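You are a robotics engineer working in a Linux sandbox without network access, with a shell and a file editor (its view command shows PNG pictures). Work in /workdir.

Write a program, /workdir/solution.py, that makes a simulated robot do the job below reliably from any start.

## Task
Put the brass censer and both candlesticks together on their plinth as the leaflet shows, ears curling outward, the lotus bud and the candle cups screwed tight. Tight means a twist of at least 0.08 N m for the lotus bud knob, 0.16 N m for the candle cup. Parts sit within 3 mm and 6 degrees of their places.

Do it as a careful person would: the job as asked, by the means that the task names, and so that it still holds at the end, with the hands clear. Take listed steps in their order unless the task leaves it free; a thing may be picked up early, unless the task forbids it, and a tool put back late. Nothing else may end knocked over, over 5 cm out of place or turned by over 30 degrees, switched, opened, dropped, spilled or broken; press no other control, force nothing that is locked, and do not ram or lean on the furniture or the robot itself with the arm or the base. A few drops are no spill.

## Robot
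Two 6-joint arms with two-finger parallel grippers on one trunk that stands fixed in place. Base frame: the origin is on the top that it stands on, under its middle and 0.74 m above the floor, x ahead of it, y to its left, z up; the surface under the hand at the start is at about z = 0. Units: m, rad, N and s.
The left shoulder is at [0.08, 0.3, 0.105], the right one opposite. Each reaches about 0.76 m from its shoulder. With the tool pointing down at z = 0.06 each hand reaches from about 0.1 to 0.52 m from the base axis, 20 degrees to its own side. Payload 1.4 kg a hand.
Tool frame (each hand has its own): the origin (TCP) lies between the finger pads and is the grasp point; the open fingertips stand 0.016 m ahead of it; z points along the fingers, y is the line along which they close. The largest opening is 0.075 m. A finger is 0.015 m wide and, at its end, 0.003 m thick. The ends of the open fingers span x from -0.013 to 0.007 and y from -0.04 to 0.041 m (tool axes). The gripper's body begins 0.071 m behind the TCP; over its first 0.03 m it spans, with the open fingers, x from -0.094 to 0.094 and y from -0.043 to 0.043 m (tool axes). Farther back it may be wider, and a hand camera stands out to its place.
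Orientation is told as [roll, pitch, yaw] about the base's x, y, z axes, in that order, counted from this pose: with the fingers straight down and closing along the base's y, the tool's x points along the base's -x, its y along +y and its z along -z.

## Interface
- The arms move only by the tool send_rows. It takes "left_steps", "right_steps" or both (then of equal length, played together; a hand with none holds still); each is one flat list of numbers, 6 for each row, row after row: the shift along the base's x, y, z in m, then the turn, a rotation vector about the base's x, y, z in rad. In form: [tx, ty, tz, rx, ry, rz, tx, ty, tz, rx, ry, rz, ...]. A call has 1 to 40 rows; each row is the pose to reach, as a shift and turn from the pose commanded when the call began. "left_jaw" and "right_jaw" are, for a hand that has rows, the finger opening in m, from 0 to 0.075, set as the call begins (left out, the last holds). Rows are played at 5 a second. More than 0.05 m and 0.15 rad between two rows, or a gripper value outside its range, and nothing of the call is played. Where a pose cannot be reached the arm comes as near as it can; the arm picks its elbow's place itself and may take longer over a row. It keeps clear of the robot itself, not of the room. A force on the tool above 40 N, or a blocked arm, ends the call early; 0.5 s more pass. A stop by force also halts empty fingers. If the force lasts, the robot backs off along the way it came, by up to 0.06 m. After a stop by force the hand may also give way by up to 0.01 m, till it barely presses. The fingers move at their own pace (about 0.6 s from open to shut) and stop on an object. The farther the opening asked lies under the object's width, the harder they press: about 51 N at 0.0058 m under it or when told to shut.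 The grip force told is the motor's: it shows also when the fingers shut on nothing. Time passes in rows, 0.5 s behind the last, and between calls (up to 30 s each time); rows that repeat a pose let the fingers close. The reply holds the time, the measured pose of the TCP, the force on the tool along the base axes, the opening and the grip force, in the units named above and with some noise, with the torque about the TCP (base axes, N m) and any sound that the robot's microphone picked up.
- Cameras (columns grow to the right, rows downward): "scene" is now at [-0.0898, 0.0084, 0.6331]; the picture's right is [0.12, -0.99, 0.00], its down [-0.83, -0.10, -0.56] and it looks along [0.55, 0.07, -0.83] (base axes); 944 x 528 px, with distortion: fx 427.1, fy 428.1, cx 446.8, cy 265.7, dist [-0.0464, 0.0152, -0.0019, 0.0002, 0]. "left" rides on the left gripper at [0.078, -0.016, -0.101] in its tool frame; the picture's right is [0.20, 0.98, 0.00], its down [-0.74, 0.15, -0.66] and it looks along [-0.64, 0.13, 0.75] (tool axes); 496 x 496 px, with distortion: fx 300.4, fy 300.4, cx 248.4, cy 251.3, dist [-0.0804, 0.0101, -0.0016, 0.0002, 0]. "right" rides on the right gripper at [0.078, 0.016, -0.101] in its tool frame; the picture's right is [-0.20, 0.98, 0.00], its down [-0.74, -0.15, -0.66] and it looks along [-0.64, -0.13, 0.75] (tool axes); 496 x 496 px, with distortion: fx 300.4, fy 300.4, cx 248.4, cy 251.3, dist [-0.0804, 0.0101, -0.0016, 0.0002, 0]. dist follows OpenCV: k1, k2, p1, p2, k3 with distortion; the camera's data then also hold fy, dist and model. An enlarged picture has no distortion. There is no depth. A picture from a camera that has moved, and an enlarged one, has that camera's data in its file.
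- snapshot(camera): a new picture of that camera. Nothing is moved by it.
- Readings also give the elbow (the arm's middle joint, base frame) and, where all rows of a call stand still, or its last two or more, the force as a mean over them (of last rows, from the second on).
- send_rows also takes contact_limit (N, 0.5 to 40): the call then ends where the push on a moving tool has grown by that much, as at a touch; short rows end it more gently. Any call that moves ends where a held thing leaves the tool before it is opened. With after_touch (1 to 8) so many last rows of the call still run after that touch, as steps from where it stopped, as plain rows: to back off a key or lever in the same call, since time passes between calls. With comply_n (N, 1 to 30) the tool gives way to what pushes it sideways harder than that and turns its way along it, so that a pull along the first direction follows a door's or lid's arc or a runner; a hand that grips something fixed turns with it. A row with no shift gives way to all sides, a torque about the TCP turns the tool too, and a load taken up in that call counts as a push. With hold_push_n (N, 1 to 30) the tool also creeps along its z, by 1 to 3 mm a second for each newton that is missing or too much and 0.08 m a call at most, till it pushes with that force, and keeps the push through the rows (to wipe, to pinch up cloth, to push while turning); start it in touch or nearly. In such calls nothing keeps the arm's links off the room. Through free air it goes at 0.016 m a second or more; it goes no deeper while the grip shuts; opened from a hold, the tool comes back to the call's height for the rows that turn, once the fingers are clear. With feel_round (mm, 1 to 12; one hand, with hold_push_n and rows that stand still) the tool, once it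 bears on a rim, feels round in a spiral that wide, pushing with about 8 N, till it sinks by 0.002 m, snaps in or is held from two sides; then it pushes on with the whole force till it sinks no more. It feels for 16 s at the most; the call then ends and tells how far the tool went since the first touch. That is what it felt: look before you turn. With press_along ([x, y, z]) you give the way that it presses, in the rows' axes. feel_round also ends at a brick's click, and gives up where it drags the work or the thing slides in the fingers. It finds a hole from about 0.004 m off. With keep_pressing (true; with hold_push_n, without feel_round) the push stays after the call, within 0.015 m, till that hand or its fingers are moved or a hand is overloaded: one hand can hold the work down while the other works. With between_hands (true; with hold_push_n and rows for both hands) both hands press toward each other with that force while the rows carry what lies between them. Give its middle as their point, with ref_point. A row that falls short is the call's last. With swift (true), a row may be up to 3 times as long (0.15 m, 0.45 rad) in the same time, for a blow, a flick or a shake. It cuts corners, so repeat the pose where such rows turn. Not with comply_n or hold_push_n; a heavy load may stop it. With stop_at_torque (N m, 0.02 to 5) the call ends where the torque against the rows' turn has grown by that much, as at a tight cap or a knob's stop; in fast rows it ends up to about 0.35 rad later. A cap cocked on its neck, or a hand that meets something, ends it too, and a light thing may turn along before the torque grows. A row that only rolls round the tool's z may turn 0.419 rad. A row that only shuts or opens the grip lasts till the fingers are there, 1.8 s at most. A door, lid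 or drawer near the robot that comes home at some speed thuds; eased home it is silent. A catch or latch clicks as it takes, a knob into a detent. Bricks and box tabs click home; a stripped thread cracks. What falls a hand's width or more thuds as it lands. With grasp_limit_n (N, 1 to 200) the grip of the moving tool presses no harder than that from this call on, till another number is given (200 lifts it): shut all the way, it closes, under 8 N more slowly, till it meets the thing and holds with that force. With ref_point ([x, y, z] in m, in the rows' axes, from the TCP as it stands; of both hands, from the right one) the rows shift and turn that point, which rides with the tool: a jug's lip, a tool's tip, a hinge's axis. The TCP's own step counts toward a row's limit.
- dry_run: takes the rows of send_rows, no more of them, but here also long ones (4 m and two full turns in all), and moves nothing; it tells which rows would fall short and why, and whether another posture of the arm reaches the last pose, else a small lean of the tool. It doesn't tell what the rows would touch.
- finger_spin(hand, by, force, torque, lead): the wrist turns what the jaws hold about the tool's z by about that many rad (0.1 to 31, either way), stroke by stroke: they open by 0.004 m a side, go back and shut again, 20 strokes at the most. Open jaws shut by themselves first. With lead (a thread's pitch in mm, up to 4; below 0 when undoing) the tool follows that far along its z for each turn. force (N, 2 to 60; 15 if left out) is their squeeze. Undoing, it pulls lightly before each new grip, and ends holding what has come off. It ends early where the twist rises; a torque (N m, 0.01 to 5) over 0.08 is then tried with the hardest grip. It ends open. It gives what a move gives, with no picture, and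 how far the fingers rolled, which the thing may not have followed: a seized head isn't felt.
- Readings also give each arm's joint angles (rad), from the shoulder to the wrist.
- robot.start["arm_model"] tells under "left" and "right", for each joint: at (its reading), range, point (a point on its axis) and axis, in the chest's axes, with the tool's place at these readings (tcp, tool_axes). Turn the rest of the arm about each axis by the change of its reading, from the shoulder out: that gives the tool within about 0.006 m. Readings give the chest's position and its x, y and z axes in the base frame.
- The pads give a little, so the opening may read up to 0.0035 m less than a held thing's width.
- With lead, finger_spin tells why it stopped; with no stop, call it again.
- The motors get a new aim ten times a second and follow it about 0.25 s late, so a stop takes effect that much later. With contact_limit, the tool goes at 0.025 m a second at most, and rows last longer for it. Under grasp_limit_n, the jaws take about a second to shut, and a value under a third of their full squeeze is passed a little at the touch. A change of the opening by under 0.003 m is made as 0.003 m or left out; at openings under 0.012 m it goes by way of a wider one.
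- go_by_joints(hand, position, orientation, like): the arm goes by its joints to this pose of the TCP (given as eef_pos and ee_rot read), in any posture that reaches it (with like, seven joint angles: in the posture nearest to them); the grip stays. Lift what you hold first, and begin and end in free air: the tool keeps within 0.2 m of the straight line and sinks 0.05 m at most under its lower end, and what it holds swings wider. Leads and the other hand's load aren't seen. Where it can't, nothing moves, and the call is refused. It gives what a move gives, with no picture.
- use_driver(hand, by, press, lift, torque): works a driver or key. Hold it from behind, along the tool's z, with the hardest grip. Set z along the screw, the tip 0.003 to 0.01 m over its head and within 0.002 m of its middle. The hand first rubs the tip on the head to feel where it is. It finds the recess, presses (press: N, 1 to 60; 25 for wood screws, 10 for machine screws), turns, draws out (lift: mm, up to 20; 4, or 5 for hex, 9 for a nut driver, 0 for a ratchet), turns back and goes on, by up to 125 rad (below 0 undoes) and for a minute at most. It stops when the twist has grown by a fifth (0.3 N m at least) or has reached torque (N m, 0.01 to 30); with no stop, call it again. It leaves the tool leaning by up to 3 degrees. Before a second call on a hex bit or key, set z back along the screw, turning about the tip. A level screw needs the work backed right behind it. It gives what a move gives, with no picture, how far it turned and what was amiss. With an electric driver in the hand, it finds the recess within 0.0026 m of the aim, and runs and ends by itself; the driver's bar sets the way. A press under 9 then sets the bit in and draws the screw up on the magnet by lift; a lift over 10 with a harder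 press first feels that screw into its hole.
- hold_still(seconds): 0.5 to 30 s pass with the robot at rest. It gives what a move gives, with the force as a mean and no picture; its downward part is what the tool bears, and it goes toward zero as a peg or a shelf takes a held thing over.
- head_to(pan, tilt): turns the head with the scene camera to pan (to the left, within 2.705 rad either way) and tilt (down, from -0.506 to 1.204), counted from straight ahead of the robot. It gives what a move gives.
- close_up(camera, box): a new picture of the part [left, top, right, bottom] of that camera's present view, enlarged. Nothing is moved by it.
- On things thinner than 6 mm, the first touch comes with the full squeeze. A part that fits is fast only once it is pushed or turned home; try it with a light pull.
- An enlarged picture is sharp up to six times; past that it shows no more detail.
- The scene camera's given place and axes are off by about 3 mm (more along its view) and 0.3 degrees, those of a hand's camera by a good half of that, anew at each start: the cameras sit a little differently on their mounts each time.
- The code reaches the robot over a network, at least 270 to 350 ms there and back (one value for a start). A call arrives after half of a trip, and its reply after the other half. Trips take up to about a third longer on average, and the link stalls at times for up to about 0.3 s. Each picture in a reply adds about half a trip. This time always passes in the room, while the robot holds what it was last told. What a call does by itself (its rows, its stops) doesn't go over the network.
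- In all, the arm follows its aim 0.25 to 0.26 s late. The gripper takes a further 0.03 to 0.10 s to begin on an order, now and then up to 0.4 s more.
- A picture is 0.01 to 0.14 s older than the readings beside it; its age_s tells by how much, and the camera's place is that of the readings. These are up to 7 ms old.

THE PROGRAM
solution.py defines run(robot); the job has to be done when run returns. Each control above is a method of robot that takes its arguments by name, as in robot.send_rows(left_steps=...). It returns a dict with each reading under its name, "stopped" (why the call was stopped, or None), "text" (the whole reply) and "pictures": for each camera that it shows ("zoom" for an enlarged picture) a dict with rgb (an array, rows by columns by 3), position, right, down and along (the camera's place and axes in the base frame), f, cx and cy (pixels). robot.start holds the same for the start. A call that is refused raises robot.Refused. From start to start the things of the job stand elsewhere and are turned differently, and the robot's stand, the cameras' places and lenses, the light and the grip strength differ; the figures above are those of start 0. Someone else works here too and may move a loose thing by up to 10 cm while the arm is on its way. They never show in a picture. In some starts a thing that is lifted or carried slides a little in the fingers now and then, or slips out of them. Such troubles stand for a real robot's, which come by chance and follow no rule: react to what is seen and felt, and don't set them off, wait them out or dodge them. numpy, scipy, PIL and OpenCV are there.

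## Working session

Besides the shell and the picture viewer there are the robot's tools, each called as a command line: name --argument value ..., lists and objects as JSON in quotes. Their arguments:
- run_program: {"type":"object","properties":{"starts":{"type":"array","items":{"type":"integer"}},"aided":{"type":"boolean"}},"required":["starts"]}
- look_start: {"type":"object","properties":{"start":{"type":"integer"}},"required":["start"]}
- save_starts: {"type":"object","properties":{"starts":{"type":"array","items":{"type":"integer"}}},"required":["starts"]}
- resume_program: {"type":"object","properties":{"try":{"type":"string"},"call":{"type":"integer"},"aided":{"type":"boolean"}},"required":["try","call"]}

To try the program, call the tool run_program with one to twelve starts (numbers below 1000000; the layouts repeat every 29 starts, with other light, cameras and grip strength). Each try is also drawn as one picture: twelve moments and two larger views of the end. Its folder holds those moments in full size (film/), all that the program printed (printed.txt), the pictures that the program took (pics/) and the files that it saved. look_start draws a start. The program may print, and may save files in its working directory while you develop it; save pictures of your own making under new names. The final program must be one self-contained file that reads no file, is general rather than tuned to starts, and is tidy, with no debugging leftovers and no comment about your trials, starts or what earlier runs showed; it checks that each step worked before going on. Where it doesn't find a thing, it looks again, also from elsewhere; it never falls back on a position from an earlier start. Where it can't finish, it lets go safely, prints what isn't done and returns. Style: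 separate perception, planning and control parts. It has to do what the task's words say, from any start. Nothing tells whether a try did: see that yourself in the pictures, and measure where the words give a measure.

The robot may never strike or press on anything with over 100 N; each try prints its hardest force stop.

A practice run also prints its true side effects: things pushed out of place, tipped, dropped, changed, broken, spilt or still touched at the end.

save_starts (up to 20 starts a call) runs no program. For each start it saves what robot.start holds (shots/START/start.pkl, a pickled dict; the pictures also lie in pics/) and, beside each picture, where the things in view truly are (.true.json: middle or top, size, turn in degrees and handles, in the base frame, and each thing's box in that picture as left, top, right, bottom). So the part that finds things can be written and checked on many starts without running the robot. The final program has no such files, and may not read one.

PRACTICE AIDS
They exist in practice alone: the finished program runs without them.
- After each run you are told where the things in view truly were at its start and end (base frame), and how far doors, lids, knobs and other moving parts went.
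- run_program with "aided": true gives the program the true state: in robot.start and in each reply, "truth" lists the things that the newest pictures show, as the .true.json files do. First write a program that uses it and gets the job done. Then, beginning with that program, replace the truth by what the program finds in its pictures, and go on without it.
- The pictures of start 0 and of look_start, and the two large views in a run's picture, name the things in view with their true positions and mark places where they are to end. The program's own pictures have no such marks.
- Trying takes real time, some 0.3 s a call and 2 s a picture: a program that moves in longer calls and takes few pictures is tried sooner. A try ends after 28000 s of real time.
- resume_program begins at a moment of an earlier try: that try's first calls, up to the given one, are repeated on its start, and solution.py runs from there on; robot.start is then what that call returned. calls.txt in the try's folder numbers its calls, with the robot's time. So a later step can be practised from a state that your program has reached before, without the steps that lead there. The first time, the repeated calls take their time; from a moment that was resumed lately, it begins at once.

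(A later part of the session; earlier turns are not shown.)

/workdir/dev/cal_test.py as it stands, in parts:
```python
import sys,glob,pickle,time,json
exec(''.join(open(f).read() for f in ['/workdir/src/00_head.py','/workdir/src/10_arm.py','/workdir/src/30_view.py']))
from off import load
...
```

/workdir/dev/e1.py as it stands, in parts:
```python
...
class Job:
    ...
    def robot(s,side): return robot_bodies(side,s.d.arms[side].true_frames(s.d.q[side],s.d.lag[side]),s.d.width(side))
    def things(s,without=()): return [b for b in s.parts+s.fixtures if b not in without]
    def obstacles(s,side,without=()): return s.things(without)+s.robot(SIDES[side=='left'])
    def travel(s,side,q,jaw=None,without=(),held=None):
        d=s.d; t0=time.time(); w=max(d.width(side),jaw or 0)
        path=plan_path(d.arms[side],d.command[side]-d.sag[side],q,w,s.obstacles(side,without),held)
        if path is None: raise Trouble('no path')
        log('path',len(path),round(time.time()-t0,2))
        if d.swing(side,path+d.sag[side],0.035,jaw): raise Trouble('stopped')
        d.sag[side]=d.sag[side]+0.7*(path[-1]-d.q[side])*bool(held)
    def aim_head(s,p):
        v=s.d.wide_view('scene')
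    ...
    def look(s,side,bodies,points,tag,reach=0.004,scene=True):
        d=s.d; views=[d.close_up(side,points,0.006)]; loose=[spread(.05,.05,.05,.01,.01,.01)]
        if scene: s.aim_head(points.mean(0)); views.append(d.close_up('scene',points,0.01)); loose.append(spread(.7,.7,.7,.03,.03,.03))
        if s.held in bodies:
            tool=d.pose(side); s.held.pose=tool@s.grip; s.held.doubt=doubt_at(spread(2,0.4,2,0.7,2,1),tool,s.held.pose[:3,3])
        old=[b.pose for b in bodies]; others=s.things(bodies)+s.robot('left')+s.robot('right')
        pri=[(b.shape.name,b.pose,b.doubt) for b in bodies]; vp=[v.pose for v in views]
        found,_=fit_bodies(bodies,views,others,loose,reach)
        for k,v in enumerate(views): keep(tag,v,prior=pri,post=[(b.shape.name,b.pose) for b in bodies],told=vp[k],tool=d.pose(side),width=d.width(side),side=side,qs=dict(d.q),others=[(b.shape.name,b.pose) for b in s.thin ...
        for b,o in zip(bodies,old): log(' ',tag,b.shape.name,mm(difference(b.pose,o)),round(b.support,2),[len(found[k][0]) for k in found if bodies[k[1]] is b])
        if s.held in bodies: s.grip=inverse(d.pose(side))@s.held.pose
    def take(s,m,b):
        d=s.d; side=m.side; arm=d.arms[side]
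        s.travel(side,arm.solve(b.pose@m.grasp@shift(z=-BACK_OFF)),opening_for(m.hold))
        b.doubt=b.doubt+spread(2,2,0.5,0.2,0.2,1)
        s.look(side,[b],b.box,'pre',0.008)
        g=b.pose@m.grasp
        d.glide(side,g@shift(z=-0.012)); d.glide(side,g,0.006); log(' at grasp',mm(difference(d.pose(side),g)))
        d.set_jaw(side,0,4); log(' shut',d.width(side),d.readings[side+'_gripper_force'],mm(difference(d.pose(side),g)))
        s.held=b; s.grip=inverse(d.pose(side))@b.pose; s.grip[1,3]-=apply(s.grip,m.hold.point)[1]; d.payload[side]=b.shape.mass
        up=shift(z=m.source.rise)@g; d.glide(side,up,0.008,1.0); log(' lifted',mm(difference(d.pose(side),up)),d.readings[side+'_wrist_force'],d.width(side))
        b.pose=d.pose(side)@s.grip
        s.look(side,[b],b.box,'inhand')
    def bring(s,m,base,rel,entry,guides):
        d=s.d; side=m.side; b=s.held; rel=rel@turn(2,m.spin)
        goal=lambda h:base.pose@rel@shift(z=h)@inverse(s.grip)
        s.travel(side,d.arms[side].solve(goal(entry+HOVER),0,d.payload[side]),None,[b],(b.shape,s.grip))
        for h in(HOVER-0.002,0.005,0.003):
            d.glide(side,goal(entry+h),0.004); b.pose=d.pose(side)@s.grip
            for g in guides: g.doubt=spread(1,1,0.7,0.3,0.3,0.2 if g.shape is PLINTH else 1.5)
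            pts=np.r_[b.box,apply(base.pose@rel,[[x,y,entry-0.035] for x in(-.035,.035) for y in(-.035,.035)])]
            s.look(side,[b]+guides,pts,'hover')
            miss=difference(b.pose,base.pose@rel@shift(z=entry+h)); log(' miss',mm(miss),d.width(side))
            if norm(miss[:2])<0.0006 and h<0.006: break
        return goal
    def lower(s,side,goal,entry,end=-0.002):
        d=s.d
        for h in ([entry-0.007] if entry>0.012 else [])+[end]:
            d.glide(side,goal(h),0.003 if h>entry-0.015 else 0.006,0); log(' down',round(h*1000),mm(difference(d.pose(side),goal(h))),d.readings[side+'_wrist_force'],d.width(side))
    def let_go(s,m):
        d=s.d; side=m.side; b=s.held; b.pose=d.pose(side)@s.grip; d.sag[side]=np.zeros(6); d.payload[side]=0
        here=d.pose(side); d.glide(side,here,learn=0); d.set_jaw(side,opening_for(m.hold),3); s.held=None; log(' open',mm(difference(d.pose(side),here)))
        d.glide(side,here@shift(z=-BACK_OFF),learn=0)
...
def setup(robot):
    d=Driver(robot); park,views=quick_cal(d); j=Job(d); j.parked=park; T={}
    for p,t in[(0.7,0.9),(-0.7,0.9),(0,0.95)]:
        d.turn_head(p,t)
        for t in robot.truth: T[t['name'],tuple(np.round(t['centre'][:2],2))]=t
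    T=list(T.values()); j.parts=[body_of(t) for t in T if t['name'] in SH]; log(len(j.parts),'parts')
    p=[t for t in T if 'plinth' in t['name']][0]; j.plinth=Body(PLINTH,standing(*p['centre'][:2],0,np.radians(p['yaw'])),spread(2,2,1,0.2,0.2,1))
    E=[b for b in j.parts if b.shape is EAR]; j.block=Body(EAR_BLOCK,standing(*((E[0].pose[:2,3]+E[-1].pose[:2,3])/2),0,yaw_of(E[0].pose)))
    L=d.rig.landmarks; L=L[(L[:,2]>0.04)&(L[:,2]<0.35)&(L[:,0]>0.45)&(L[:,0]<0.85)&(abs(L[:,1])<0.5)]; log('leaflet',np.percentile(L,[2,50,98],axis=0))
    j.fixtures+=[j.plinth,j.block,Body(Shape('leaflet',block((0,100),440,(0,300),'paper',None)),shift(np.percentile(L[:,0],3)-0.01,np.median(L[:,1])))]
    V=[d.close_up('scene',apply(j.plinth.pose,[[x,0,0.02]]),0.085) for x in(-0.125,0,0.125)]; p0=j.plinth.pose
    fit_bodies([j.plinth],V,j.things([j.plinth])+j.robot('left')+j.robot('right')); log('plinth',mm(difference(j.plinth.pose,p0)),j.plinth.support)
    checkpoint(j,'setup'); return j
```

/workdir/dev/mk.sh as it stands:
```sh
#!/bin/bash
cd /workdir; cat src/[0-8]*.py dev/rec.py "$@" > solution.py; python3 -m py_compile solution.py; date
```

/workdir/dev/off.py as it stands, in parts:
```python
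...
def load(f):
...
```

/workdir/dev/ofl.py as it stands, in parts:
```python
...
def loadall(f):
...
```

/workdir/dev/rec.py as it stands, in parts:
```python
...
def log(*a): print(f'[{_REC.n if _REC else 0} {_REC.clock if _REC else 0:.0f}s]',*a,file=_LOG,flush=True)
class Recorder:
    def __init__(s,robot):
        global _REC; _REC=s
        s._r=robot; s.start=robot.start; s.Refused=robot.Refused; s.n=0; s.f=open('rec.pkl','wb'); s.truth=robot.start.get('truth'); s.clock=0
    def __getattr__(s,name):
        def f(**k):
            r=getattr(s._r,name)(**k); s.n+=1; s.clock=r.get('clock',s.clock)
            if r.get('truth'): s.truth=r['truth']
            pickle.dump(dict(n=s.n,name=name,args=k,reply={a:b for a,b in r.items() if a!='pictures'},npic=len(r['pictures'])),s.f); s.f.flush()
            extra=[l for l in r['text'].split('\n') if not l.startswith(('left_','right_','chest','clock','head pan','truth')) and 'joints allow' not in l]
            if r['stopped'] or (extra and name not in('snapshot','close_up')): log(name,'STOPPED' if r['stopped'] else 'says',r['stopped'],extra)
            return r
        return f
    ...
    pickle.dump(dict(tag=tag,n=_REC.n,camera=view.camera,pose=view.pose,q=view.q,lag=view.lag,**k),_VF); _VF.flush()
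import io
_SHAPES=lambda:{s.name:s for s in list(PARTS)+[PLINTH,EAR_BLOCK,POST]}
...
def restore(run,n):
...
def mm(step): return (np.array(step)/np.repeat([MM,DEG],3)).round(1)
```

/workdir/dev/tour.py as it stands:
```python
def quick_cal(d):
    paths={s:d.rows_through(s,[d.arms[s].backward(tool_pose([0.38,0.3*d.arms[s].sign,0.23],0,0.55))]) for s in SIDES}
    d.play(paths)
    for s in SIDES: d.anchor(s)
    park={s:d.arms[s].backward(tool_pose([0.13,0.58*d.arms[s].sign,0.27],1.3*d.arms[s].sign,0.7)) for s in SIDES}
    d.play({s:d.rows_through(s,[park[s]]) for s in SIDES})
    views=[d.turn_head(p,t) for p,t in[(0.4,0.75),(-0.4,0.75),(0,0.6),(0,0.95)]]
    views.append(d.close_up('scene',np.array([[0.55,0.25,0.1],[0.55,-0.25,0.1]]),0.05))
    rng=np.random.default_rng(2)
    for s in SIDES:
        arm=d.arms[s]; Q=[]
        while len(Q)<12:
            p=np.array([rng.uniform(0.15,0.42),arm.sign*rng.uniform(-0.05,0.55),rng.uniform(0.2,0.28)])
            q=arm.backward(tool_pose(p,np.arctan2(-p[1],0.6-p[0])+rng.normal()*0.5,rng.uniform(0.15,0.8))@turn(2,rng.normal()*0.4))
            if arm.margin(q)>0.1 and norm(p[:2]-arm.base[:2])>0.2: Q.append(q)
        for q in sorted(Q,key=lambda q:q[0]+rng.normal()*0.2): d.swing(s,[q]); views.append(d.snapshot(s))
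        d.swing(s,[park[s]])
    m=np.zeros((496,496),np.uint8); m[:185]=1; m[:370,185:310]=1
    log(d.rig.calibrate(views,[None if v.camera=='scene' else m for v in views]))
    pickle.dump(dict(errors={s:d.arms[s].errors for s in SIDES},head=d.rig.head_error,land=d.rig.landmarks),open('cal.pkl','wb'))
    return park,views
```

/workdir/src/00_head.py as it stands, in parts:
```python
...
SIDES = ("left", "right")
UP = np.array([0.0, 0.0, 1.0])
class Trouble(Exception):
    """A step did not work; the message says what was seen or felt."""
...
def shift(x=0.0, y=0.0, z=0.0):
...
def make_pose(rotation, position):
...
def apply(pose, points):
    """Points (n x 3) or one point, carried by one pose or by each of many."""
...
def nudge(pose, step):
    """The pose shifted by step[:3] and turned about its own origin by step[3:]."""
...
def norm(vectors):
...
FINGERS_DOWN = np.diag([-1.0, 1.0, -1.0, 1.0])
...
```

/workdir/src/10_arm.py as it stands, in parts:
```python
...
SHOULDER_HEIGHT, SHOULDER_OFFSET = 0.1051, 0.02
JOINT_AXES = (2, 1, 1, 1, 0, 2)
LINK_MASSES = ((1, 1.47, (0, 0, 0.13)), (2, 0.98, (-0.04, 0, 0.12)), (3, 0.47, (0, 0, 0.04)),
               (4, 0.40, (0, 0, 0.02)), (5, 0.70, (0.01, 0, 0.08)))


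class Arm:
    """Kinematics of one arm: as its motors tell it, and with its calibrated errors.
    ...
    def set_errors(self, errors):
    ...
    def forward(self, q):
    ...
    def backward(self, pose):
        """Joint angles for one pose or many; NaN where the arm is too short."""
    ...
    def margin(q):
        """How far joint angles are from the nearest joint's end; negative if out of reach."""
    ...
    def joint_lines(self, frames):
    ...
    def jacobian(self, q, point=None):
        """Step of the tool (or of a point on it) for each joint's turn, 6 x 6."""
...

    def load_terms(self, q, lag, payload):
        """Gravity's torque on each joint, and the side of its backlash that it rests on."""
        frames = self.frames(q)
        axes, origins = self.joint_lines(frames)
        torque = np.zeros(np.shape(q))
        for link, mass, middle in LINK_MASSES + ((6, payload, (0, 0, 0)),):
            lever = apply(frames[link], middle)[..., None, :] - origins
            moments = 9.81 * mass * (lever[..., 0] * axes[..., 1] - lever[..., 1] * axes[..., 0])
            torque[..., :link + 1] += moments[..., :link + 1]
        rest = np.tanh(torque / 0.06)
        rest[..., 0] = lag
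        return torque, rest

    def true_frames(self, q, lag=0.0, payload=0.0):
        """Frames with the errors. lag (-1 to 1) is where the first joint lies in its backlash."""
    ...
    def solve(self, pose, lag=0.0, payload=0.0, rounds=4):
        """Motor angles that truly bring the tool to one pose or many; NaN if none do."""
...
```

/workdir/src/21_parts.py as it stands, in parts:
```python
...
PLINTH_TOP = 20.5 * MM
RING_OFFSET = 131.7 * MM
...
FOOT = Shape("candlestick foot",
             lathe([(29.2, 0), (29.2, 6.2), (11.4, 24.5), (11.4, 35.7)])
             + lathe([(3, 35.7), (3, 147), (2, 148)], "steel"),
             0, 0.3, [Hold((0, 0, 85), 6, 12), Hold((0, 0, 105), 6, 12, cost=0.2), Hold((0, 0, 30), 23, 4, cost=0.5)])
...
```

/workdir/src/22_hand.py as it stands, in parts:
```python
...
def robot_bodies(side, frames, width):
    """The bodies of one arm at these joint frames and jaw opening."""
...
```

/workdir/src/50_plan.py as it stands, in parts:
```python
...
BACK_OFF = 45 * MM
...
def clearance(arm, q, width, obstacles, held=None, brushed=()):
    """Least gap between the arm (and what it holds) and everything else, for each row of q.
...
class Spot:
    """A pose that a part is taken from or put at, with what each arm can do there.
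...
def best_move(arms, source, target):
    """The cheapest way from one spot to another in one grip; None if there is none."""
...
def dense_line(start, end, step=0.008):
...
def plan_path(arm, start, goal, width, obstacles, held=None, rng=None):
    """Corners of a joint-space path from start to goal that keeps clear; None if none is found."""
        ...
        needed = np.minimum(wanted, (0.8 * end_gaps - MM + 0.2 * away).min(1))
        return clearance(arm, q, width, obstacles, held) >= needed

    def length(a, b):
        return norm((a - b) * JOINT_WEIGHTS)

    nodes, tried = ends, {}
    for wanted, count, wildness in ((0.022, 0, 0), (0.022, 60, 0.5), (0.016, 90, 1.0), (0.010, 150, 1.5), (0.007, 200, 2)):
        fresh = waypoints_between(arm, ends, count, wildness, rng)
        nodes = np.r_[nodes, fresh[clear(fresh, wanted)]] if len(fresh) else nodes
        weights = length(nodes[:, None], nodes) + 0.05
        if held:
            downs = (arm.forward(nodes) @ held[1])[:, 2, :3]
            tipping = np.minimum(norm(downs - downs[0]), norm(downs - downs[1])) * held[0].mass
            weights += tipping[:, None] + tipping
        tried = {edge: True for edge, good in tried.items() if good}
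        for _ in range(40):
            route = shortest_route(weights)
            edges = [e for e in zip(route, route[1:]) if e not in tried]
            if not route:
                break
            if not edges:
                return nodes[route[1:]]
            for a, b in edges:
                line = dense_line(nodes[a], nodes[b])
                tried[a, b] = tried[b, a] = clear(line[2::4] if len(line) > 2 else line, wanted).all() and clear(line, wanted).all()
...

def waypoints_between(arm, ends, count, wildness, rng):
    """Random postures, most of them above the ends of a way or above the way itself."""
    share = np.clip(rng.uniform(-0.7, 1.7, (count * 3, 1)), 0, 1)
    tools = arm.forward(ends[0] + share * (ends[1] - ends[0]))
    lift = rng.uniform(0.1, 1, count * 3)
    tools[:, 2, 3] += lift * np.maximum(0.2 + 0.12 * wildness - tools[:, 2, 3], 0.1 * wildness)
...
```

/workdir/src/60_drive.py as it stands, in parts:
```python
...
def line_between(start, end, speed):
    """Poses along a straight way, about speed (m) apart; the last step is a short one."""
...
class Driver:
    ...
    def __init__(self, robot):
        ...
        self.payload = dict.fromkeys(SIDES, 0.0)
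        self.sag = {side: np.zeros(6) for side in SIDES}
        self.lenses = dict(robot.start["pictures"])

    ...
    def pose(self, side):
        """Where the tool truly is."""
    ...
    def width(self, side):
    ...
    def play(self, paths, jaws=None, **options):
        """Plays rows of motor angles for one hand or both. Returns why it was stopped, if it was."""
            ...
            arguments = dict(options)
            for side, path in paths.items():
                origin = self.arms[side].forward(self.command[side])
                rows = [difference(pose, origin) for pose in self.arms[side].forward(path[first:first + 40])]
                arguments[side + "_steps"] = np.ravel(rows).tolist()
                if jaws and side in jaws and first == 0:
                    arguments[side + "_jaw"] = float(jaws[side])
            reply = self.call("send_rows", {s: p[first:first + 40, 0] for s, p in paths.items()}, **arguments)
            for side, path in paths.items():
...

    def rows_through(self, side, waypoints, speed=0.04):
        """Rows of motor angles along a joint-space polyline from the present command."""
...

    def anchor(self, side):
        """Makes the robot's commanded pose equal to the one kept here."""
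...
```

View /tmp/a.png

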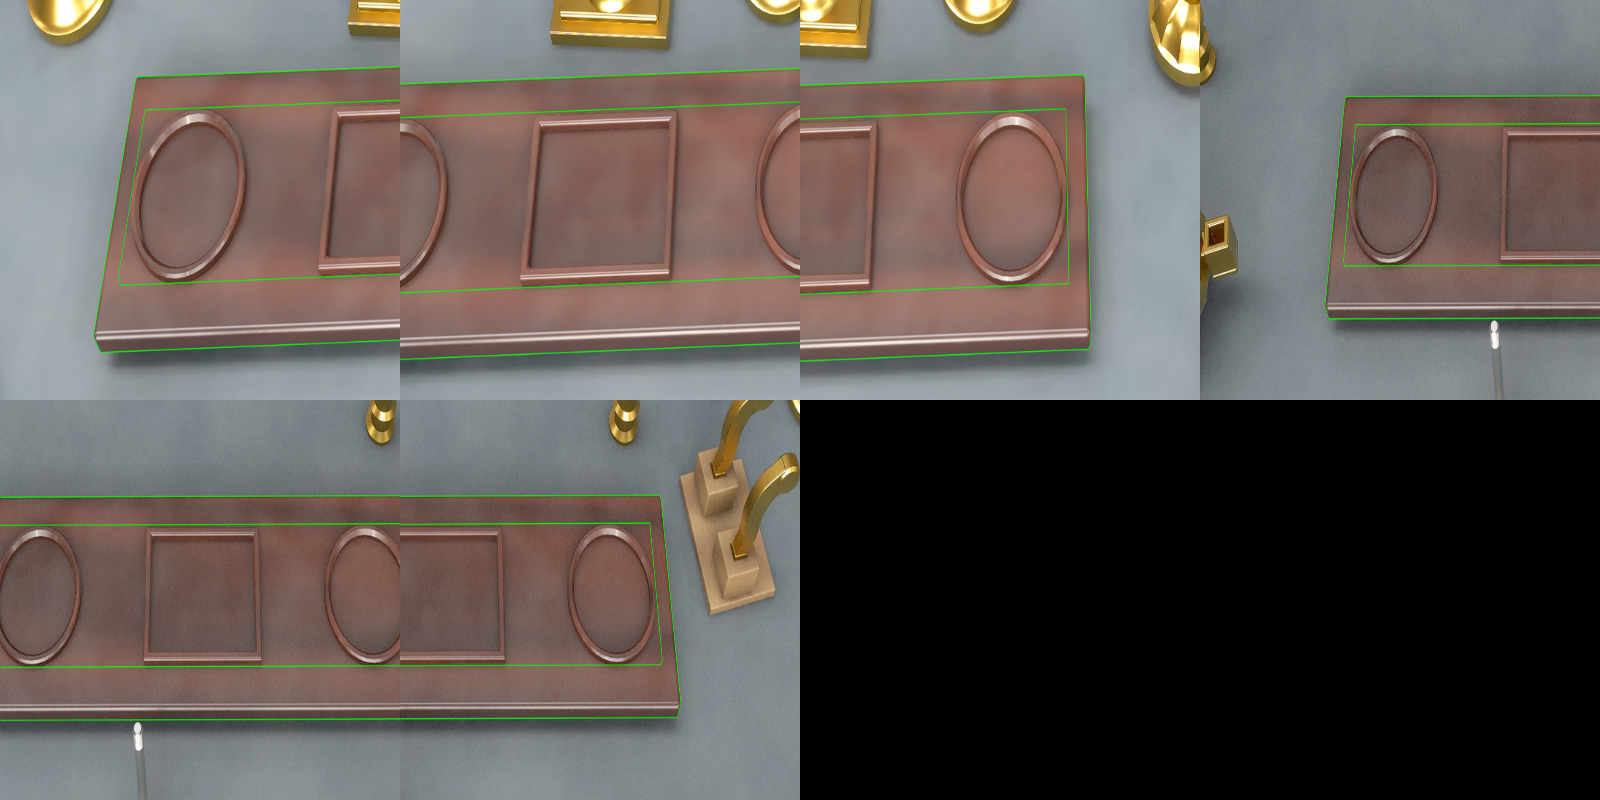

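```bash
cd /workdir && mkdir -p cache && python3 - <<'E'
p='dev/e1.py'; s=open(p).read()
s=s.replace("others=s.things(bodies)+s.robot('left')","others=s.things(bodies+s.fixtures[:1])+s.robot('left')").replace("j.things([j.plinth])+j.robot","j.things([j.plinth,j.fixtures[0]])+j.robot")
open(p,'w').write(s)
p='dev/tour.py'; s=open(p).read()
s=s.replace('''    views=[d.turn_head''','''    import os,hashlib
    key='/workdir/cache/'+hashlib.md5(repr([np.round(d.robot.start['pictures'][c]['f'],2) for c in('scene','left','right')]).encode()).hexdigest()[:10]+'.pkl'
    if os.path.exists(key):
        c=pickle.load(open(key,'rb')); d.rig.head_error=c['head']; d.rig.landmarks=c['land']
        for s in SIDES: d.arms[s].set_errors(c['errors'][s])
        pickle.dump(c,open('cal.pkl','wb')); return park,[]
    views=[d.turn_head''').replace("    return park,views","    try: pickle.dump(pickle.load(open('cal.pkl','rb')),open(key,'wb'))\n    except Exception as e: log('nocache',e)\n    return park,views")
open(p,'w').write(s)
import pickle,hashlib,json,shutil,numpy as np
for st in(4,9):
    f=[np.round(pickle.load(open(f'shots/{st}/start.pkl','rb'))['pictures'][c]['f'],2) for c in('scene','left','right')]
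    shutil.copy(f'runs/009_start{st}/cal.pkl','cache/'+hashlib.md5(repr(f).encode()).hexdigest()[:10]+'.pkl')
E
dev/mk.sh dev/tour.py dev/e1.py dev/r1.py
```

```text
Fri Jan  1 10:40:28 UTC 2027
```

run_program --starts '[4,9]' --aided true

```text
start 4: the program ran to its end; ended at 59 s after 44 calls; force stops 0; side effects: al bowl is still touched; picture: runs/010_start4/film.png
truly, at the start (base frame, m): altar plinth middle [0.31, 0.167, 0.013], turned -88.0 degrees; censer stand middle [0.419, 0.175, 0.028], turned -92.0 degrees; censer bowl middle [0.471, 0.605, 0.038], turned 2.0 degrees; censer ear middle [0.246, -0.132, 0.048], turned -100.0 degrees; censer ear middle [0.29, -0.14, 0.048], turned -100.0 degrees; censer lid middle [0.401, -0.083, 0.022], turned -82.0 degrees; candlestick foot middle [0.417, 0.413, 0.074], turned 11.0 degrees; fluted stem middle [0.105, 0.624, 0.025], turned 57.0 degrees; drip pan middle [0.221, 0.446, 0.008], turned -137.0 degrees; plain neck middle [0.261, 0.582, 0.019], turned 97.0 degrees; candlestick foot middle [0.431, 0.061, 0.074], turned -2.0 degrees; fluted stem middle [0.083, -0.085, 0.025], turned -57.0 degrees; drip pan middle [0.3, -0.235, 0.008], turned -105.0 degrees; plain neck middle [0.513, -0.157, 0.019], turned -44.0 degrees; lotus bud knob middle [0.205, -0.339, 0.013], turned -65.0 degrees; candle cup middle [0.2, 0.568, 0.017], turned 109.0 degrees
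truly, at the end (base frame, m): altar plinth middle [0.31, 0.167, 0.013], turned -88.0 degrees; censer stand middle [0.311, 0.166, 0.048], turned -88.0 degrees; censer bowl middle [0.454, 0.592, 0.046], turned 2.0 degrees; censer ear middle [0.246, -0.132, 0.048], turned -100.0 degrees; censer ear middle [0.29, -0.14, 0.048], turned -100.0 degrees; censer lid middle [0.401, -0.083, 0.022], turned -82.0 degrees; candlestick foot middle [0.417, 0.413, 0.074], turned 11.0 degrees; fluted stem middle [0.105, 0.624, 0.025], turned 57.0 degrees; drip pan middle [0.221, 0.446, 0.008], turned -137.0 degrees; candlestick foot middle [0.431, 0.061, 0.074], turned -2.0 degrees; fluted stem middle [0.083, -0.085, 0.025], turned -57.0 degrees; drip pan middle [0.3, -0.235, 0.008], turned -105.0 degrees; plain neck middle [0.513, -0.157, 0.019], turned -44.0 degrees; lotus bud knob middle [0.205, -0.339, 0.013], turned -65.0 degrees; candle cup middle [0.2, 0.568, 0.017], turned 109.0 degrees; candle cup middle [0.609, -0.087, 0.017], turned -5.0 degrees
EXC

start 9: the program ran to its end; ended at 18 s after 13 calls; force stops 0; side effects: none; picture: runs/010_start9/film.png
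truly, at the start (base frame, m): altar plinth middle [0.272, 0.0, 0.013], turned -90.0 degrees; censer stand middle [0.453, 0.013, 0.028], turned -133.0 degrees; censer bowl middle [0.225, 0.308, 0.038], turned -78.0 degrees; censer ear middle [0.295, -0.25, 0.048], turned -79.0 degrees; censer ear middle [0.339, -0.242, 0.048], turned -79.0 degrees; censer lid middle [0.172, -0.434, 0.022], turned -85.0 degrees; candlestick foot middle [0.147, 0.038, 0.074], turned -80.0 degrees; drip pan middle [0.543, 0.396, 0.008], turned -103.0 degrees; plain neck middle [0.358, 0.313, 0.019], turned 87.0 degrees; candlestick foot middle [0.401, -0.336, 0.074], turned -142.0 degrees; fluted stem middle [0.113, -0.16, 0.025], turned -70.0 degrees; drip pan middle [0.557, -0.367, 0.008], turned 107.0 degrees; plain neck middle [0.381, -0.157, 0.019], turned -63.0 degrees; candle cup middle [0.426, 0.423, 0.017], turned 80.0 degrees; candle cup middle [0.479, -0.235, 0.017], turned -40.0 degrees; ear block middle [0.315, -0.236, 0.013], turned -79.0 degrees
truly, at the end (base frame, m): altar plinth middle [0.272, 0.0, 0.013], turned -90.0 degrees; censer stand middle [0.453, 0.013, 0.028], turned -133.0 degrees; censer bowl middle [0.225, 0.308, 0.038], turned -78.0 degrees; censer ear middle [0.295, -0.25, 0.048], turned -79.0 degrees; censer ear middle [0.339, -0.242, 0.048], turned -79.0 degrees; censer lid middle [0.172, -0.434, 0.022], turned -85.0 degrees; candlestick foot middle [0.147, 0.038, 0.074], turned -80.0 degrees; drip pan middle [0.543, 0.396, 0.008], turned -103.0 degrees; plain neck middle [0.358, 0.313, 0.019], turned 87.0 degrees; candlestick foot middle [0.401, -0.336, 0.074], turned -142.0 degrees; fluted stem middle [0.113, -0.16, 0.025], turned -70.0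 degrees; drip pan middle [0.557, -0.367, 0.008], turned 107.0 degrees; plain neck middle [0.381, -0.157, 0.019], turned -63.0 degrees; lotus bud knob middle [0.383, -0.555, 0.013], turned -67.0 degrees; candle cup middle [0.426, 0.423, 0.017], turned 80.0 degrees; candle cup middle [0.479, -0.235, 0.017], turned -40.0 degrees
EXC
```

```bash
cd /workdir && cat runs/010_start4/log.txt | cut -c1-170; cat runs/010_start9/log.txt | cut -c1-170
```

```text
[10 14s] 15 parts
[10 14s] leaflet [[ 0.5413 -0.0109  0.043 ]
 [ 0.5971  0.163   0.1389]
 [ 0.6662  0.3477  0.2593]]
[13 14s] plinth [ 0.9 -0.5 -0.5  0.1  0.2 -0.3] 0.8874938517477851
[13 14s] CHECKPOINT 13 setup
[13 14s] STEP censer stand
[13 14s]  move left 22.5 0.21126178373412147 [0.    0.    0.044]
[13 14s] path 2 0.05
[16 22s]   pre censer stand [ 1.5 -1.1  1.  -0.1 -0.   0.2] 0.86 [171, 152]
[18 26s]  at grasp [-0.7  0.1 -1.2  0.  -0.1 -0. ]
[19 28s]  shut 0.0428 51.7 [-1.4  0.3 -2.6  0.1 -0.  -0. ]
[20 30s]  lifted [ -9.8   3.2 -12.6   1.    2.7  -0. ] [-0.5, 0.2, -5.4] 0.0428
[22 30s]   inhand censer stand [ 0.4  0.6  0.6 -0.2 -0.3  0.2] 0.87 [164, 130]
[22 30s] path 2 0.08
[26 34s]   hover censer stand [-0.3  0.1  0.  -0.   0.2  0. ] 0.77 [158, 123]
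[26 34s]   hover plinth [ 0.5  0.   1.2  0.2 -0.3  0.1] 0.88 [92, 107]
[26 34s]  miss [-1.   0.2 -1.5 -0.1  0.5 -0.2] 0.0428
[29 37s]   hover censer stand [-0. -0.  0.  0. -0. -0.] 0.77 [158, 122]
[29 37s]   hover plinth [ 0.2  0.   0.   0.  -0.   0. ] 0.88 [89, 106]
[29 37s]  miss [-0.5  0.1  1.4 -0.2 -0.1 -0.2] 0.0428
[30 40s]  down -2 [ 0.8 -0.2  2.3 -0.1 -0.1  0. ] [-0.4, 1.0, -2.7] 0.0428
[32 42s]  open [-0.5 -0.  -0.2  0.   0.2  0. ]
[35 44s]   after censer stand [ 0.4 -0.2 -0.1  0.1  0.3  0. ] 0.84 [106, 135]
[35 44s]   after plinth [ 0.1  0.   0.2 -0.1 -0.1 -0. ] 0.89 [29, 61]
[35 44s]  PLACED [ 1.2 -0.5  0.   0.1  0.3  0.1]
[35 44s] STEP censer bowl
[35 44s]  move left 37.5 0.25915323940127505 [0.   0.   0.07]
[35 44s] path 2 0.29
[38 50s]   pre censer bowl [-1.1 -0.3  2.1  0.3  0.2  0.2] 0.8 [189, 74]
[40 55s]  at grasp [ 0.5  0.7  0.5  0.  -0.4  0.4]
[41 56s]  shut 0.0552 51.6 [ 0.9  0.5  0.6 -0.  -0.5  0.3]
[42 58s]  lifted [-12.  -11.7 -25.1  -3.4   4.3  -0.2] [1.1, 0.9, -5.3] 0.0552
[44 58s]   inhand censer bowl [ 0.5  0.7 -0.1  0.5 -0.6  0.1] 0.82 [174, 65]
[44 58s] Traceback (most recent call last):
  File "solution.py", line 1561, in run
    st=j.step(STAND,P,shift(z=PLINTH_TOP),.005,[P]); bo=j.step(BOWL,st,shift(z=.045),.010,[st]); li=j.step(LID,bo,shift(z=.068),.007,[bo])
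                                                        ~~~~~~^^^^^^^^^^^^^^^^^^^^^^^^^^^^^^^^^
  File "solution.py", line 1538, in step
    s.take(m,b); goal=s.bring(m,base,rel,entry,guides); s.target=base.pose@rel@turn(2,m.spin); s.base=base
                      ~~~~~~~^^^^^^^^^^^^^^^^^^^^^^^^^
  File "solution.py", line 1509, in bring
    s.travel(side,d.arms[side].solve(goal(entry+HOVER),0,d.payload[side]),None,[b],(b.shape,s.grip))
    ~~~~~~~~^^^^^^^^^^^^^^^^^^^^^^^^^^^^^^^^^^^^^^^^^^^^^^^^^^^^^^^^^^^^^^^^^^^^^^^^^^^^^^^^^^^^^^^^
  File "solution.py", line 1476, in travel
    if path is None: raise Trouble('no path')
                     ^^^^^^^^^^^^^^^^^^^^^^^^
solution_x.Trouble: no path

[10 15s] 15 parts
[10 15s] leaflet [[ 0.5555 -0.2459  0.0463]
 [ 0.608  -0.0269  0.1362]
 [ 0.6795  0.1401  0.2592]]
[13 15s] plinth [ 1.3 -1.4 -0.8  0.   0.3  0. ] 0.888114924385027
[13 15s] CHECKPOINT 13 setup
[13 15s] STEP candlestick foot
[13 15s]  move left 67.5 0.7318839417808207 [0.    0.    0.085]
[13 15s] Traceback (most recent call last):
  File "solution.py", line 1564, in run
    f=j.step(FOOT,P,shift(RING_OFFSET,0,PLINTH_TOP),.005,[P]); top=[]
  File "solution.py", line 1538, in step
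    s.take(m,b); goal=s.bring(m,base,rel,entry,guides); s.target=base.pose@rel@turn(2,m.spin); s.base=base
    ~~~~~~^^^^^
  File "solution.py", line 1496, in take
    s.travel(side,arm.solve(b.pose@m.grasp@shift(z=-BACK_OFF)),opening_for(m.hold))
    ~~~~~~~~^^^^^^^^^^^^^^^^^^^^^^^^^^^^^^^^^^^^^^^^^^^^^^^^^^^^^^^^^^^^^^^^^^^^^^^
  File "solution.py", line 1476, in travel
    if path is None: raise Trouble('no path')
                     ^^^^^^^^^^^^^^^^^^^^^^^^
solution_x.Trouble: no path
```

```bash
cd /workdir && cat >> dev/ofl.py <<'E'
def job_of(run,n,*files):
    import builtins
    src=open('/workdir/dev/rec.py').read(); src=src[src.index('import io'):]
    g=globals(); g.setdefault('_REC',None); g.setdefault('log',print); g.setdefault('keep',lambda*a,**k:None); g.setdefault('Recorder',type('R',(),{})); exec(src,g)
    for f in files: exec(open('/workdir/'+f).read(),g)
    return restore(run,n)
E
cat > /tmp/p.py <<'E'
exec(open('/workdir/dev/ofl.py').read())
j=job_of('010_start9',13,'dev/e1.py'); d=j.d
for b in [b for b in j.parts if b.shape is FOOT][:1]:
    O={a:j.things([b])+robot_bodies(o,d.arms[o].true_frames(j.parked[o]),0.075) for a,o in zip(SIDES,SIDES[::-1])}
    m=best_move(d.arms,Spot(FOOT,b.pose,0.035,O),Spot(FOOT,j.plinth.pose@shift(RING_OFFSET,0,PLINTH_TOP),.015,O,[j.plinth],True))
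    arm=d.arms[m.side]; q=arm.solve(b.pose@m.grasp@shift(z=-BACK_OFF)); print(m.side,q,d.command[m.side],arm.forward(q))
    Ob=j.obstacles(m.side)
    for w in(0.075,0.024): print(clearance(arm,dense_line(d.command[m.side],q)[::-1][:40],w,Ob)*1000)
    print([(o.shape.name,clearance(arm,q[None],0.075,[o])) for o in Ob if clearance(arm,q[None],0.075,[o])<0.03])
    W=waypoints_between(arm,np.array([d.command[m.side],q]),60,0.5,np.random.default_rng(0)); print(len(W),clearance(arm,W,0.075,Ob)*1000)
R=loadall('/workdir/runs/010_start4/rec.pkl'); A=Arm('left')
E
python3 /tmp/p.py
```

```text
left [ 1.934  -0.5464  2.5967  0.552   2.7052  0.9628] [-1.3346 -0.2784  1.5794  1.1409  1.5485 -0.0265] [[-0.2859  0.5704  0.77    0.1166]
 [ 0.2244  0.8211 -0.5249  0.0676]
 [-0.9316  0.0227 -0.3627  0.1062]
 [ 0.      0.      0.      1.    ]]
[ 4.9302  4.9302  6.5581  8.8604  9.7881 12.1162 15.1705 17.6743 16.2506 13.0462  8.5123  5.835   2.5     2.5     2.5     2.5     2.5     1.      1.      1.      1.      1.      1.      3.3582  3.3582  4.335   6.0025
  7.67    7.8753 10.1333 12.186  16.1917 18.489  23.1847 27.3128 30.5483 35.8585 40.     40.     40.    ]
[23.8566 24.1654 26.7906 24.2416 21.1433 17.8737 14.2911 11.4798 10.8375 12.505  12.505  12.505  14.1726 14.1726 14.4439 14.8514 15.6323 17.7582 18.7258 20.5177 22.0925 23.7418 24.9649 25.0459 24.6167 25.1006 25.7322
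 26.1962 26.9525 28.9688 31.42   33.9779 37.3527 40.     40.     40.     40.     40.     40.     40.    ]
[('camera post', array([0.0049]))]
60 [24.3409 40.     40.     40.      1.      6.5581 40.      1.     40.      1.     21.0401 40.     25.8566 40.     -1.     40.      1.     40.     40.     40.     40.     40.     15.6509 23.1668 40.     40.      1.
 12.7905  4.9302 40.     -1.     40.     40.      4.9302 40.     40.     40.     -1.      4.9302 40.     40.     40.     40.     40.     40.     40.     40.     31.7022 40.     13.4283  9.7881 40.     16.7207 40.
 40.     40.     40.      1.     40.     40.    ]
```

```bash
cd /workdir && cat > /tmp/p.py <<'E'
exec(open('/workdir/dev/ofl.py').read())
R=loadall('/workdir/runs/010_start4/rec.pkl'); A=Arm('left'); cmd=None
for r in R:
    a=r['args']; rp=r['reply']
    if r['name']=='go_by_joints' and a['hand']=='left': cmd=make_pose(Rotation.from_euler('xyz',a['orientation']).as_matrix(),a['position'])@FINGERS_DOWN
    if r['name']=='send_rows' and 'left_steps' in a and cmd is not None:
        cmd=nudge(cmd,np.array(a['left_steps'][-6:])); q=A.backward(make_pose(Rotation.from_euler('xyz',rp['left_ee_rot']).as_matrix(),rp['left_eef_pos'])@FINGERS_DOWN)
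        tau=A.jacobian(q).T@np.array([0,0,9.81,0,0,0])
        print(r['n'],((A.backward(cmd)-q)*1000).round(1),tau.round(2),rp['left_wrist_force'],rp['left_moment'],rp['left_width'])
E
python3 /tmp/p.py
```

```text
4 [  0.3 -12.5  16.1  -7.7   1.3   1.8] [ 0.   -2.65 -3.33 -1.18 -0.02 -0.  ] [1.0, 0.6, 0.3] [0.01, -0.02, 0.03] 0.0752
14 [ 4.   3.7  6.1 -7.1 -1.3 -0.2] [ 0.   -3.32 -3.05 -0.6  -0.09  0.01] [1.1, -0.1, 0.0] [-0.02, 0.03, 0.04] 0.062
17 [  3.7  -0.8  15.9 -11.9   5.    1.8] [ 0.   -3.47 -2.99 -0.6  -0.09  0.01] [-0.7, 0.2, 0.5] [0.02, 0.06, -0.03] 0.062
18 [ 2.8  3.5  3.6 -2.   3.8  1.9] [ 0.   -3.49 -2.96 -0.61 -0.09  0.01] [1.3, -0.3, 0.3] [0.02, 0.04, 0.02] 0.062
19 [ 2.1  3.1 -1.3  1.5  2.2  1.4] [ 0.   -3.49 -2.95 -0.6  -0.09  0.01] [0.9, 0.2, 1.2] [-0.03, -0.01, 0.01] 0.0428
20 [ -5.2 -21.6 -24.6  -8.5  -3.9  -1.5] [ 0.   -3.41 -2.91 -0.49 -0.09  0.01] [-0.5, 0.2, -5.4] [0.02, -0.02, -0.06] 0.0428
23 [ -2.2 -15.4 -14.3 -24.9   0.6  -1.2] [ 0.   -2.54 -3.03 -0.59 -0.04  0.02] [1.7, -0.9, -1.7] [0.02, 0.06, -0.02] 0.0428
24 [ -1.7  -8.7 -16.3 -22.6  -0.2  -1.8] [ 0.   -2.54 -3.03 -0.61 -0.03  0.01] [-2.2, 2.2, -4.4] [-0.04, 0.0, 0.0] 0.0428
27 [  1.4 -11.6 -16.4 -25.6   3.9   3.7] [ 0.   -2.54 -3.05 -0.63 -0.03  0.01] [1.2, -0.3, -3.7] [0.05, 0.04, -0.03] 0.0428
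30 [  2.   -2.6  -8.4 -31.7   4.    4. ] [ 0.   -2.56 -3.02 -0.62 -0.03  0.01] [-0.4, 1.0, -2.7] [-0.09, 0.1, -0.06] 0.0428
31 [ 3.1  0.1 -0.9 -1.1  2.2  0.1] [ 0.   -2.55 -3.02 -0.62 -0.03  0.01] [0.6, -0.1, -0.7] [-0.07, 0.05, 0.01] 0.0428
32 [ 4.1 -1.8  1.6 -3.7  1.9 -1. ] [ 0.   -2.55 -3.01 -0.61 -0.03  0.01] [-1.1, 0.3, -0.4] [-0.02, 0.02, 0.07] 0.062
33 [-1.  -7.1 -5.   1.3  0.7 -4. ] [ 0.   -2.38 -3.08 -0.6  -0.02  0.01] [0.5, 0.3, -1.1] [-0.02, -0.04, -0.02] 0.062
36 [-6.3  7.6  2.  -7.7 -4.2 -0.8] [ 0.   -4.52 -3.67 -1.2   0.09  0.02] [-1.5, -2.2, -0.5] [-0.01, 0.0, 0.03] 0.074
39 [-2.2  7.5 -3.8 -9.6  2.3  0. ] [ 0.   -4.71 -3.65 -1.19  0.09  0.02] [-1.3, -1.3, -0.7] [-0.01, 0.0, -0.03] 0.074
40 [-1.4  7.8 -5.5 -2.   1.1 -0.6] [ 0.   -4.8  -3.66 -1.21  0.09  0.02] [-0.2, -0.4, 1.2] [-0.02, 0.09, -0.03] 0.074
41 [-1.9  7.7 -5.  -1.8  3.3 -0.2] [ 0.   -4.8  -3.66 -1.21  0.09  0.02] [0.1, -0.6, 1.2] [0.06, 0.15, 0.0] 0.0552
42 [  0.9 -25.5 -32.5 -42.6   7.6  -8.4] [ 0.   -4.64 -3.47 -1.01  0.1   0.01] [1.1, 0.9, -5.3] [-0.04, -0.06, 0.0] 0.0552
```

```bash
cd /workdir && python3 - <<'E'
p='src/10_arm.py'; s=open(p).read()
s=s.replace('''JOINT_AXES = (2, 1, 1, 1, 0, 2)
''','''JOINT_AXES = (2, 1, 1, 1, 0, 2)
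JOINT_STIFFNESS = np.array([80.0, 80.0, 80.0, 10.0, 10.0, 10.0])
GRAVITY = 9.81
''').replace("9.81 * mass","GRAVITY * mass")
s=s.replace('''    def load_terms(self''','''    def lead(self, q, point, force, moment=0.0):
        """How far each motor's aim has to lead it, to exert a force at a point in the tool's frame."""
        frames = self.frames(q)
        axes, origins = self.joint_lines(frames)
        levers = apply(frames[6], point)[..., None, :] - origins
        moments = np.cross(levers, np.asarray(force)[..., None, :]) + moment
        return (moments * axes).sum(-1) / JOINT_STIFFNESS

    def load_terms(self''')
open(p,'w').write(s)

p='src/60_drive.py'; s=open(p).read()
s=s.replace('''        self.sag = {side: np.zeros(6) for side in SIDES}
''','''        self.load_point = {side: np.zeros(3) for side in SIDES}
        self.trim = {side: np.zeros(6) for side in SIDES}
''')
a=s.index('    def rows_through'); b=s.index('    def anchor')
s=s[:a]+'''    def bearing(self, side, q, payload=None):
        """The lead of the motors' aims that bears a payload (kg); a negative one presses down."""
        payload = self.payload[side] if payload is None else payload
        return self.arms[side].lead(q, self.load_point[side], np.multiply.outer(payload, GRAVITY * UP))

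    def exerted(self, side, point):
        """Force and moment about point that the hand exerts, from how far the motors trail their aims."""
        torques = (self.command[side] - self.q[side]) * JOINT_STIFFNESS
        return np.linalg.solve(self.arms[side].jacobian(self.q[side], point).T, torques)

    def rows_through(self, side, waypoints, speed=0.035):
        """Rows of motor aims along a polyline of joint angles."""
        corners = np.r_[[self.q[side]], np.reshape(waypoints, (-1, 6))]
        dense = np.concatenate([np.linspace(a, b, 12, endpoint=False) for a, b in zip(corners, corners[1:])]
                               + [corners[-1:]])
        poses = self.arms[side].forward(dense)
        spins = Rotation.from_matrix(poses[1:, :3, :3] @ np.swapaxes(poses[:-1, :3, :3], 1, 2)).magnitude()
        cost = np.r_[0, np.cumsum(np.maximum(norm(np.diff(poses[:, :3, 3], axis=0)) / speed,
                                             spins / min(0.125, 6 * speed)) + 1e-9)]
        ramp = 0.35 * np.arange(1.0, np.ceil(cost[-1]) + 3)
        pace = np.minimum(1, np.minimum(ramp, ramp[::-1]))
        marks = np.cumsum(pace) / pace.sum() * cost[-1]
        q = np.array([np.interp(marks, cost, column) for column in dense.T]).T
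        self.trim[side] = np.zeros(6)
        return q + self.bearing(side, q)

    def swing(self, side, waypoints, speed=0.035, jaw=None):
        return self.play({side: self.rows_through(side, waypoints, speed)}, None if jaw is None else {side: jaw})

    def rows_along(self, side, poses, payloads):
        """Motor aims for true poses, with load, friction and backlash made up for, and the angles wanted."""
        arm = self.arms[side]
        centred = arm.solve(np.r_[[self.pose(side)], poses], 0.0, self.payload[side])
        if (arm.margin(centred[1:]) < -0.03).any():
            raise Trouble("the arm cannot follow that line")
        senses, last = [np.zeros(6)], centred[0]
        for q in centred[1:]:
            moved = np.clip((q - last) / 0.002, -1, 1)
            senses.append(np.clip(senses[-1] + 2 * moved * (abs(moved) > 0.4), -1, 1))
            last = np.where(abs(moved) > 0.4, q, last)
        senses, q = np.array(senses[1:]), centred[1:]
        q[:, 0] += arm.errors[48] * (senses[:, 0] - self.lag[side] * (1 - abs(senses[:, 0])))
        return q + self.bearing(side, q, payloads) + self.trim[side] + senses * self.FRICTION, q

    def trace(self, side, poses, learn=0.0, payload=None, ramp=3, jaw=None, **options):
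        """Takes the tool through true poses. learn is how much of the miss is trimmed away from now on.

        A new payload is taken up within the first ramp rows, or if ramp is negative within the last.
        """
        payload = self.payload[side] if payload is None else payload
        count = np.arange(1, len(poses) + 1)
        shares = np.clip(count / ramp if ramp > 0 else 1 + (len(poses) - count) / ramp, 0, 1)
        shares[-1] = 1
        rows, wanted = self.rows_along(side, poses, self.payload[side] + shares * (payload - self.payload[side]))
        self.payload[side] = payload
        stopped = self.play({side: rows}, None if jaw is None else {side: jaw}, **options)
        if not stopped:
            self.trim[side] = self.trim[side] + learn * (wanted[-1] - self.q[side])
        return stopped

    def glide(self, side, pose, speed=0.012, learn=0.6, **options):
        """Takes the tool straight to a true pose, by speed (m) a row at most."""
        return self.trace(side, line_between(self.pose(side), pose, speed), learn, **options)

'''+s[b:]
s=s.replace('''            for side, path in paths.items():
                self.command[side] = self.q[side] if reply["stopped"] else path[first:first + 40][-1]
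            if reply["stopped"]:
                return reply["stopped"]
''','''            for side, path in paths.items():
                self.command[side] = self.q[side] if reply["stopped"] else path[first:first + 40][-1]
                if reply["stopped"]:
                    self.anchor(side)
            if reply["stopped"]:
                return reply["stopped"]
''')
open(p,'w').write(s)

p='src/50_plan.py'; s=open(p).read()
s=s.replace('''        fresh = waypoints_between(arm, ends, count, wildness, rng)
''','''        fresh = np.r_[waypoints_between(arm, ends, count, wildness, rng), waypoints_near(arm, ends, count // 3, rng)]
''').replace("for _ in range(40):\n            route","for _ in range(70):\n            route")
s=s.replace('''def waypoints_between(''','''def waypoints_near(arm, ends, count, rng):
    """Random postures a little above or behind the ends of a way."""
    tools = arm.forward(ends[rng.integers(0, 2, count)])
    tools[:, :3, 3] += (rng.normal(size=(count, 3)) * 0.015 + np.outer(rng.uniform(0, 0.07, count), UP)
                        - tools[:, :3, 2] * rng.uniform(-0.01, 0.05, (count, 1)))
    q = arm.backward(tools)
    return q[arm.margin(q) > 0.02]


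def waypoints_between(''')
open(p,'w').write(s)

p='dev/e1.py'; s=open(p).read()
s=s.replace('''        d=s.d; t0=time.time(); w=max(d.width(side),jaw or 0)
        path=plan_path(d.arms[side],d.command[side]-d.sag[side],q,w,''','''        d=s.d; t0=time.time(); w=jaw or d.width(side)
        path=plan_path(d.arms[side],d.q[side],q,w,''').replace("path+d.sag[side],0.035","path,0.035").replace("        d.sag[side]=d.sag[side]+0.7*(path[-1]-d.q[side])*bool(held)\n","")
s=s.replace("d.payload[side]=b.shape.mass\n","d.load_point[side]=apply(s.grip,b.shape.middle*[1,1,0.7])\n")
s=s.replace("d.glide(side,up,0.008,1.0);","d.glide(side,up,0.008,0.6,payload=b.shape.mass); g1=d.bearing(side,d.q[side],1.0); w=np.array([4,6,8,6,4,4])**-2.; log(' mass',((d.command[side]-d.q[side])*g1*w).sum()/(g1*g1*w).sum());")
s=s.replace("d.glide(side,goal(h),0.003 if h>entry-0.015 else 0.006,0);","d.glide(side,goal(h),0.003 if h>entry-0.015 else 0.006,0,**(dict(payload=-0.1,ramp=-2) if h==end else {}));")
s=s.replace("d.sag[side]=np.zeros(6); d.payload[side]=0\n        here=d.pose(side); d.glide(side,here,learn=0);","d.trim[side]=np.zeros(6)\n        here=d.pose(side); d.glide(side,here,learn=0,payload=0.0);")
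s=s.replace("log(' miss',mm(miss),d.width(side))","log(' miss',mm(miss),d.width(side),'mass',(d.exerted(side,b.middle)[2]/9.81).round(2),'trim',(d.trim[side]*1000).round())")
open(p,'w').write(s)
E
dev/mk.sh dev/tour.py dev/e1.py dev/r1.py; sed -i 's/^j=job_of.*/j=job_of("010_start9",13,"dev\/e1.py"); d=j.d/' /tmp/p.py
```

```text
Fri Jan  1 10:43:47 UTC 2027
```

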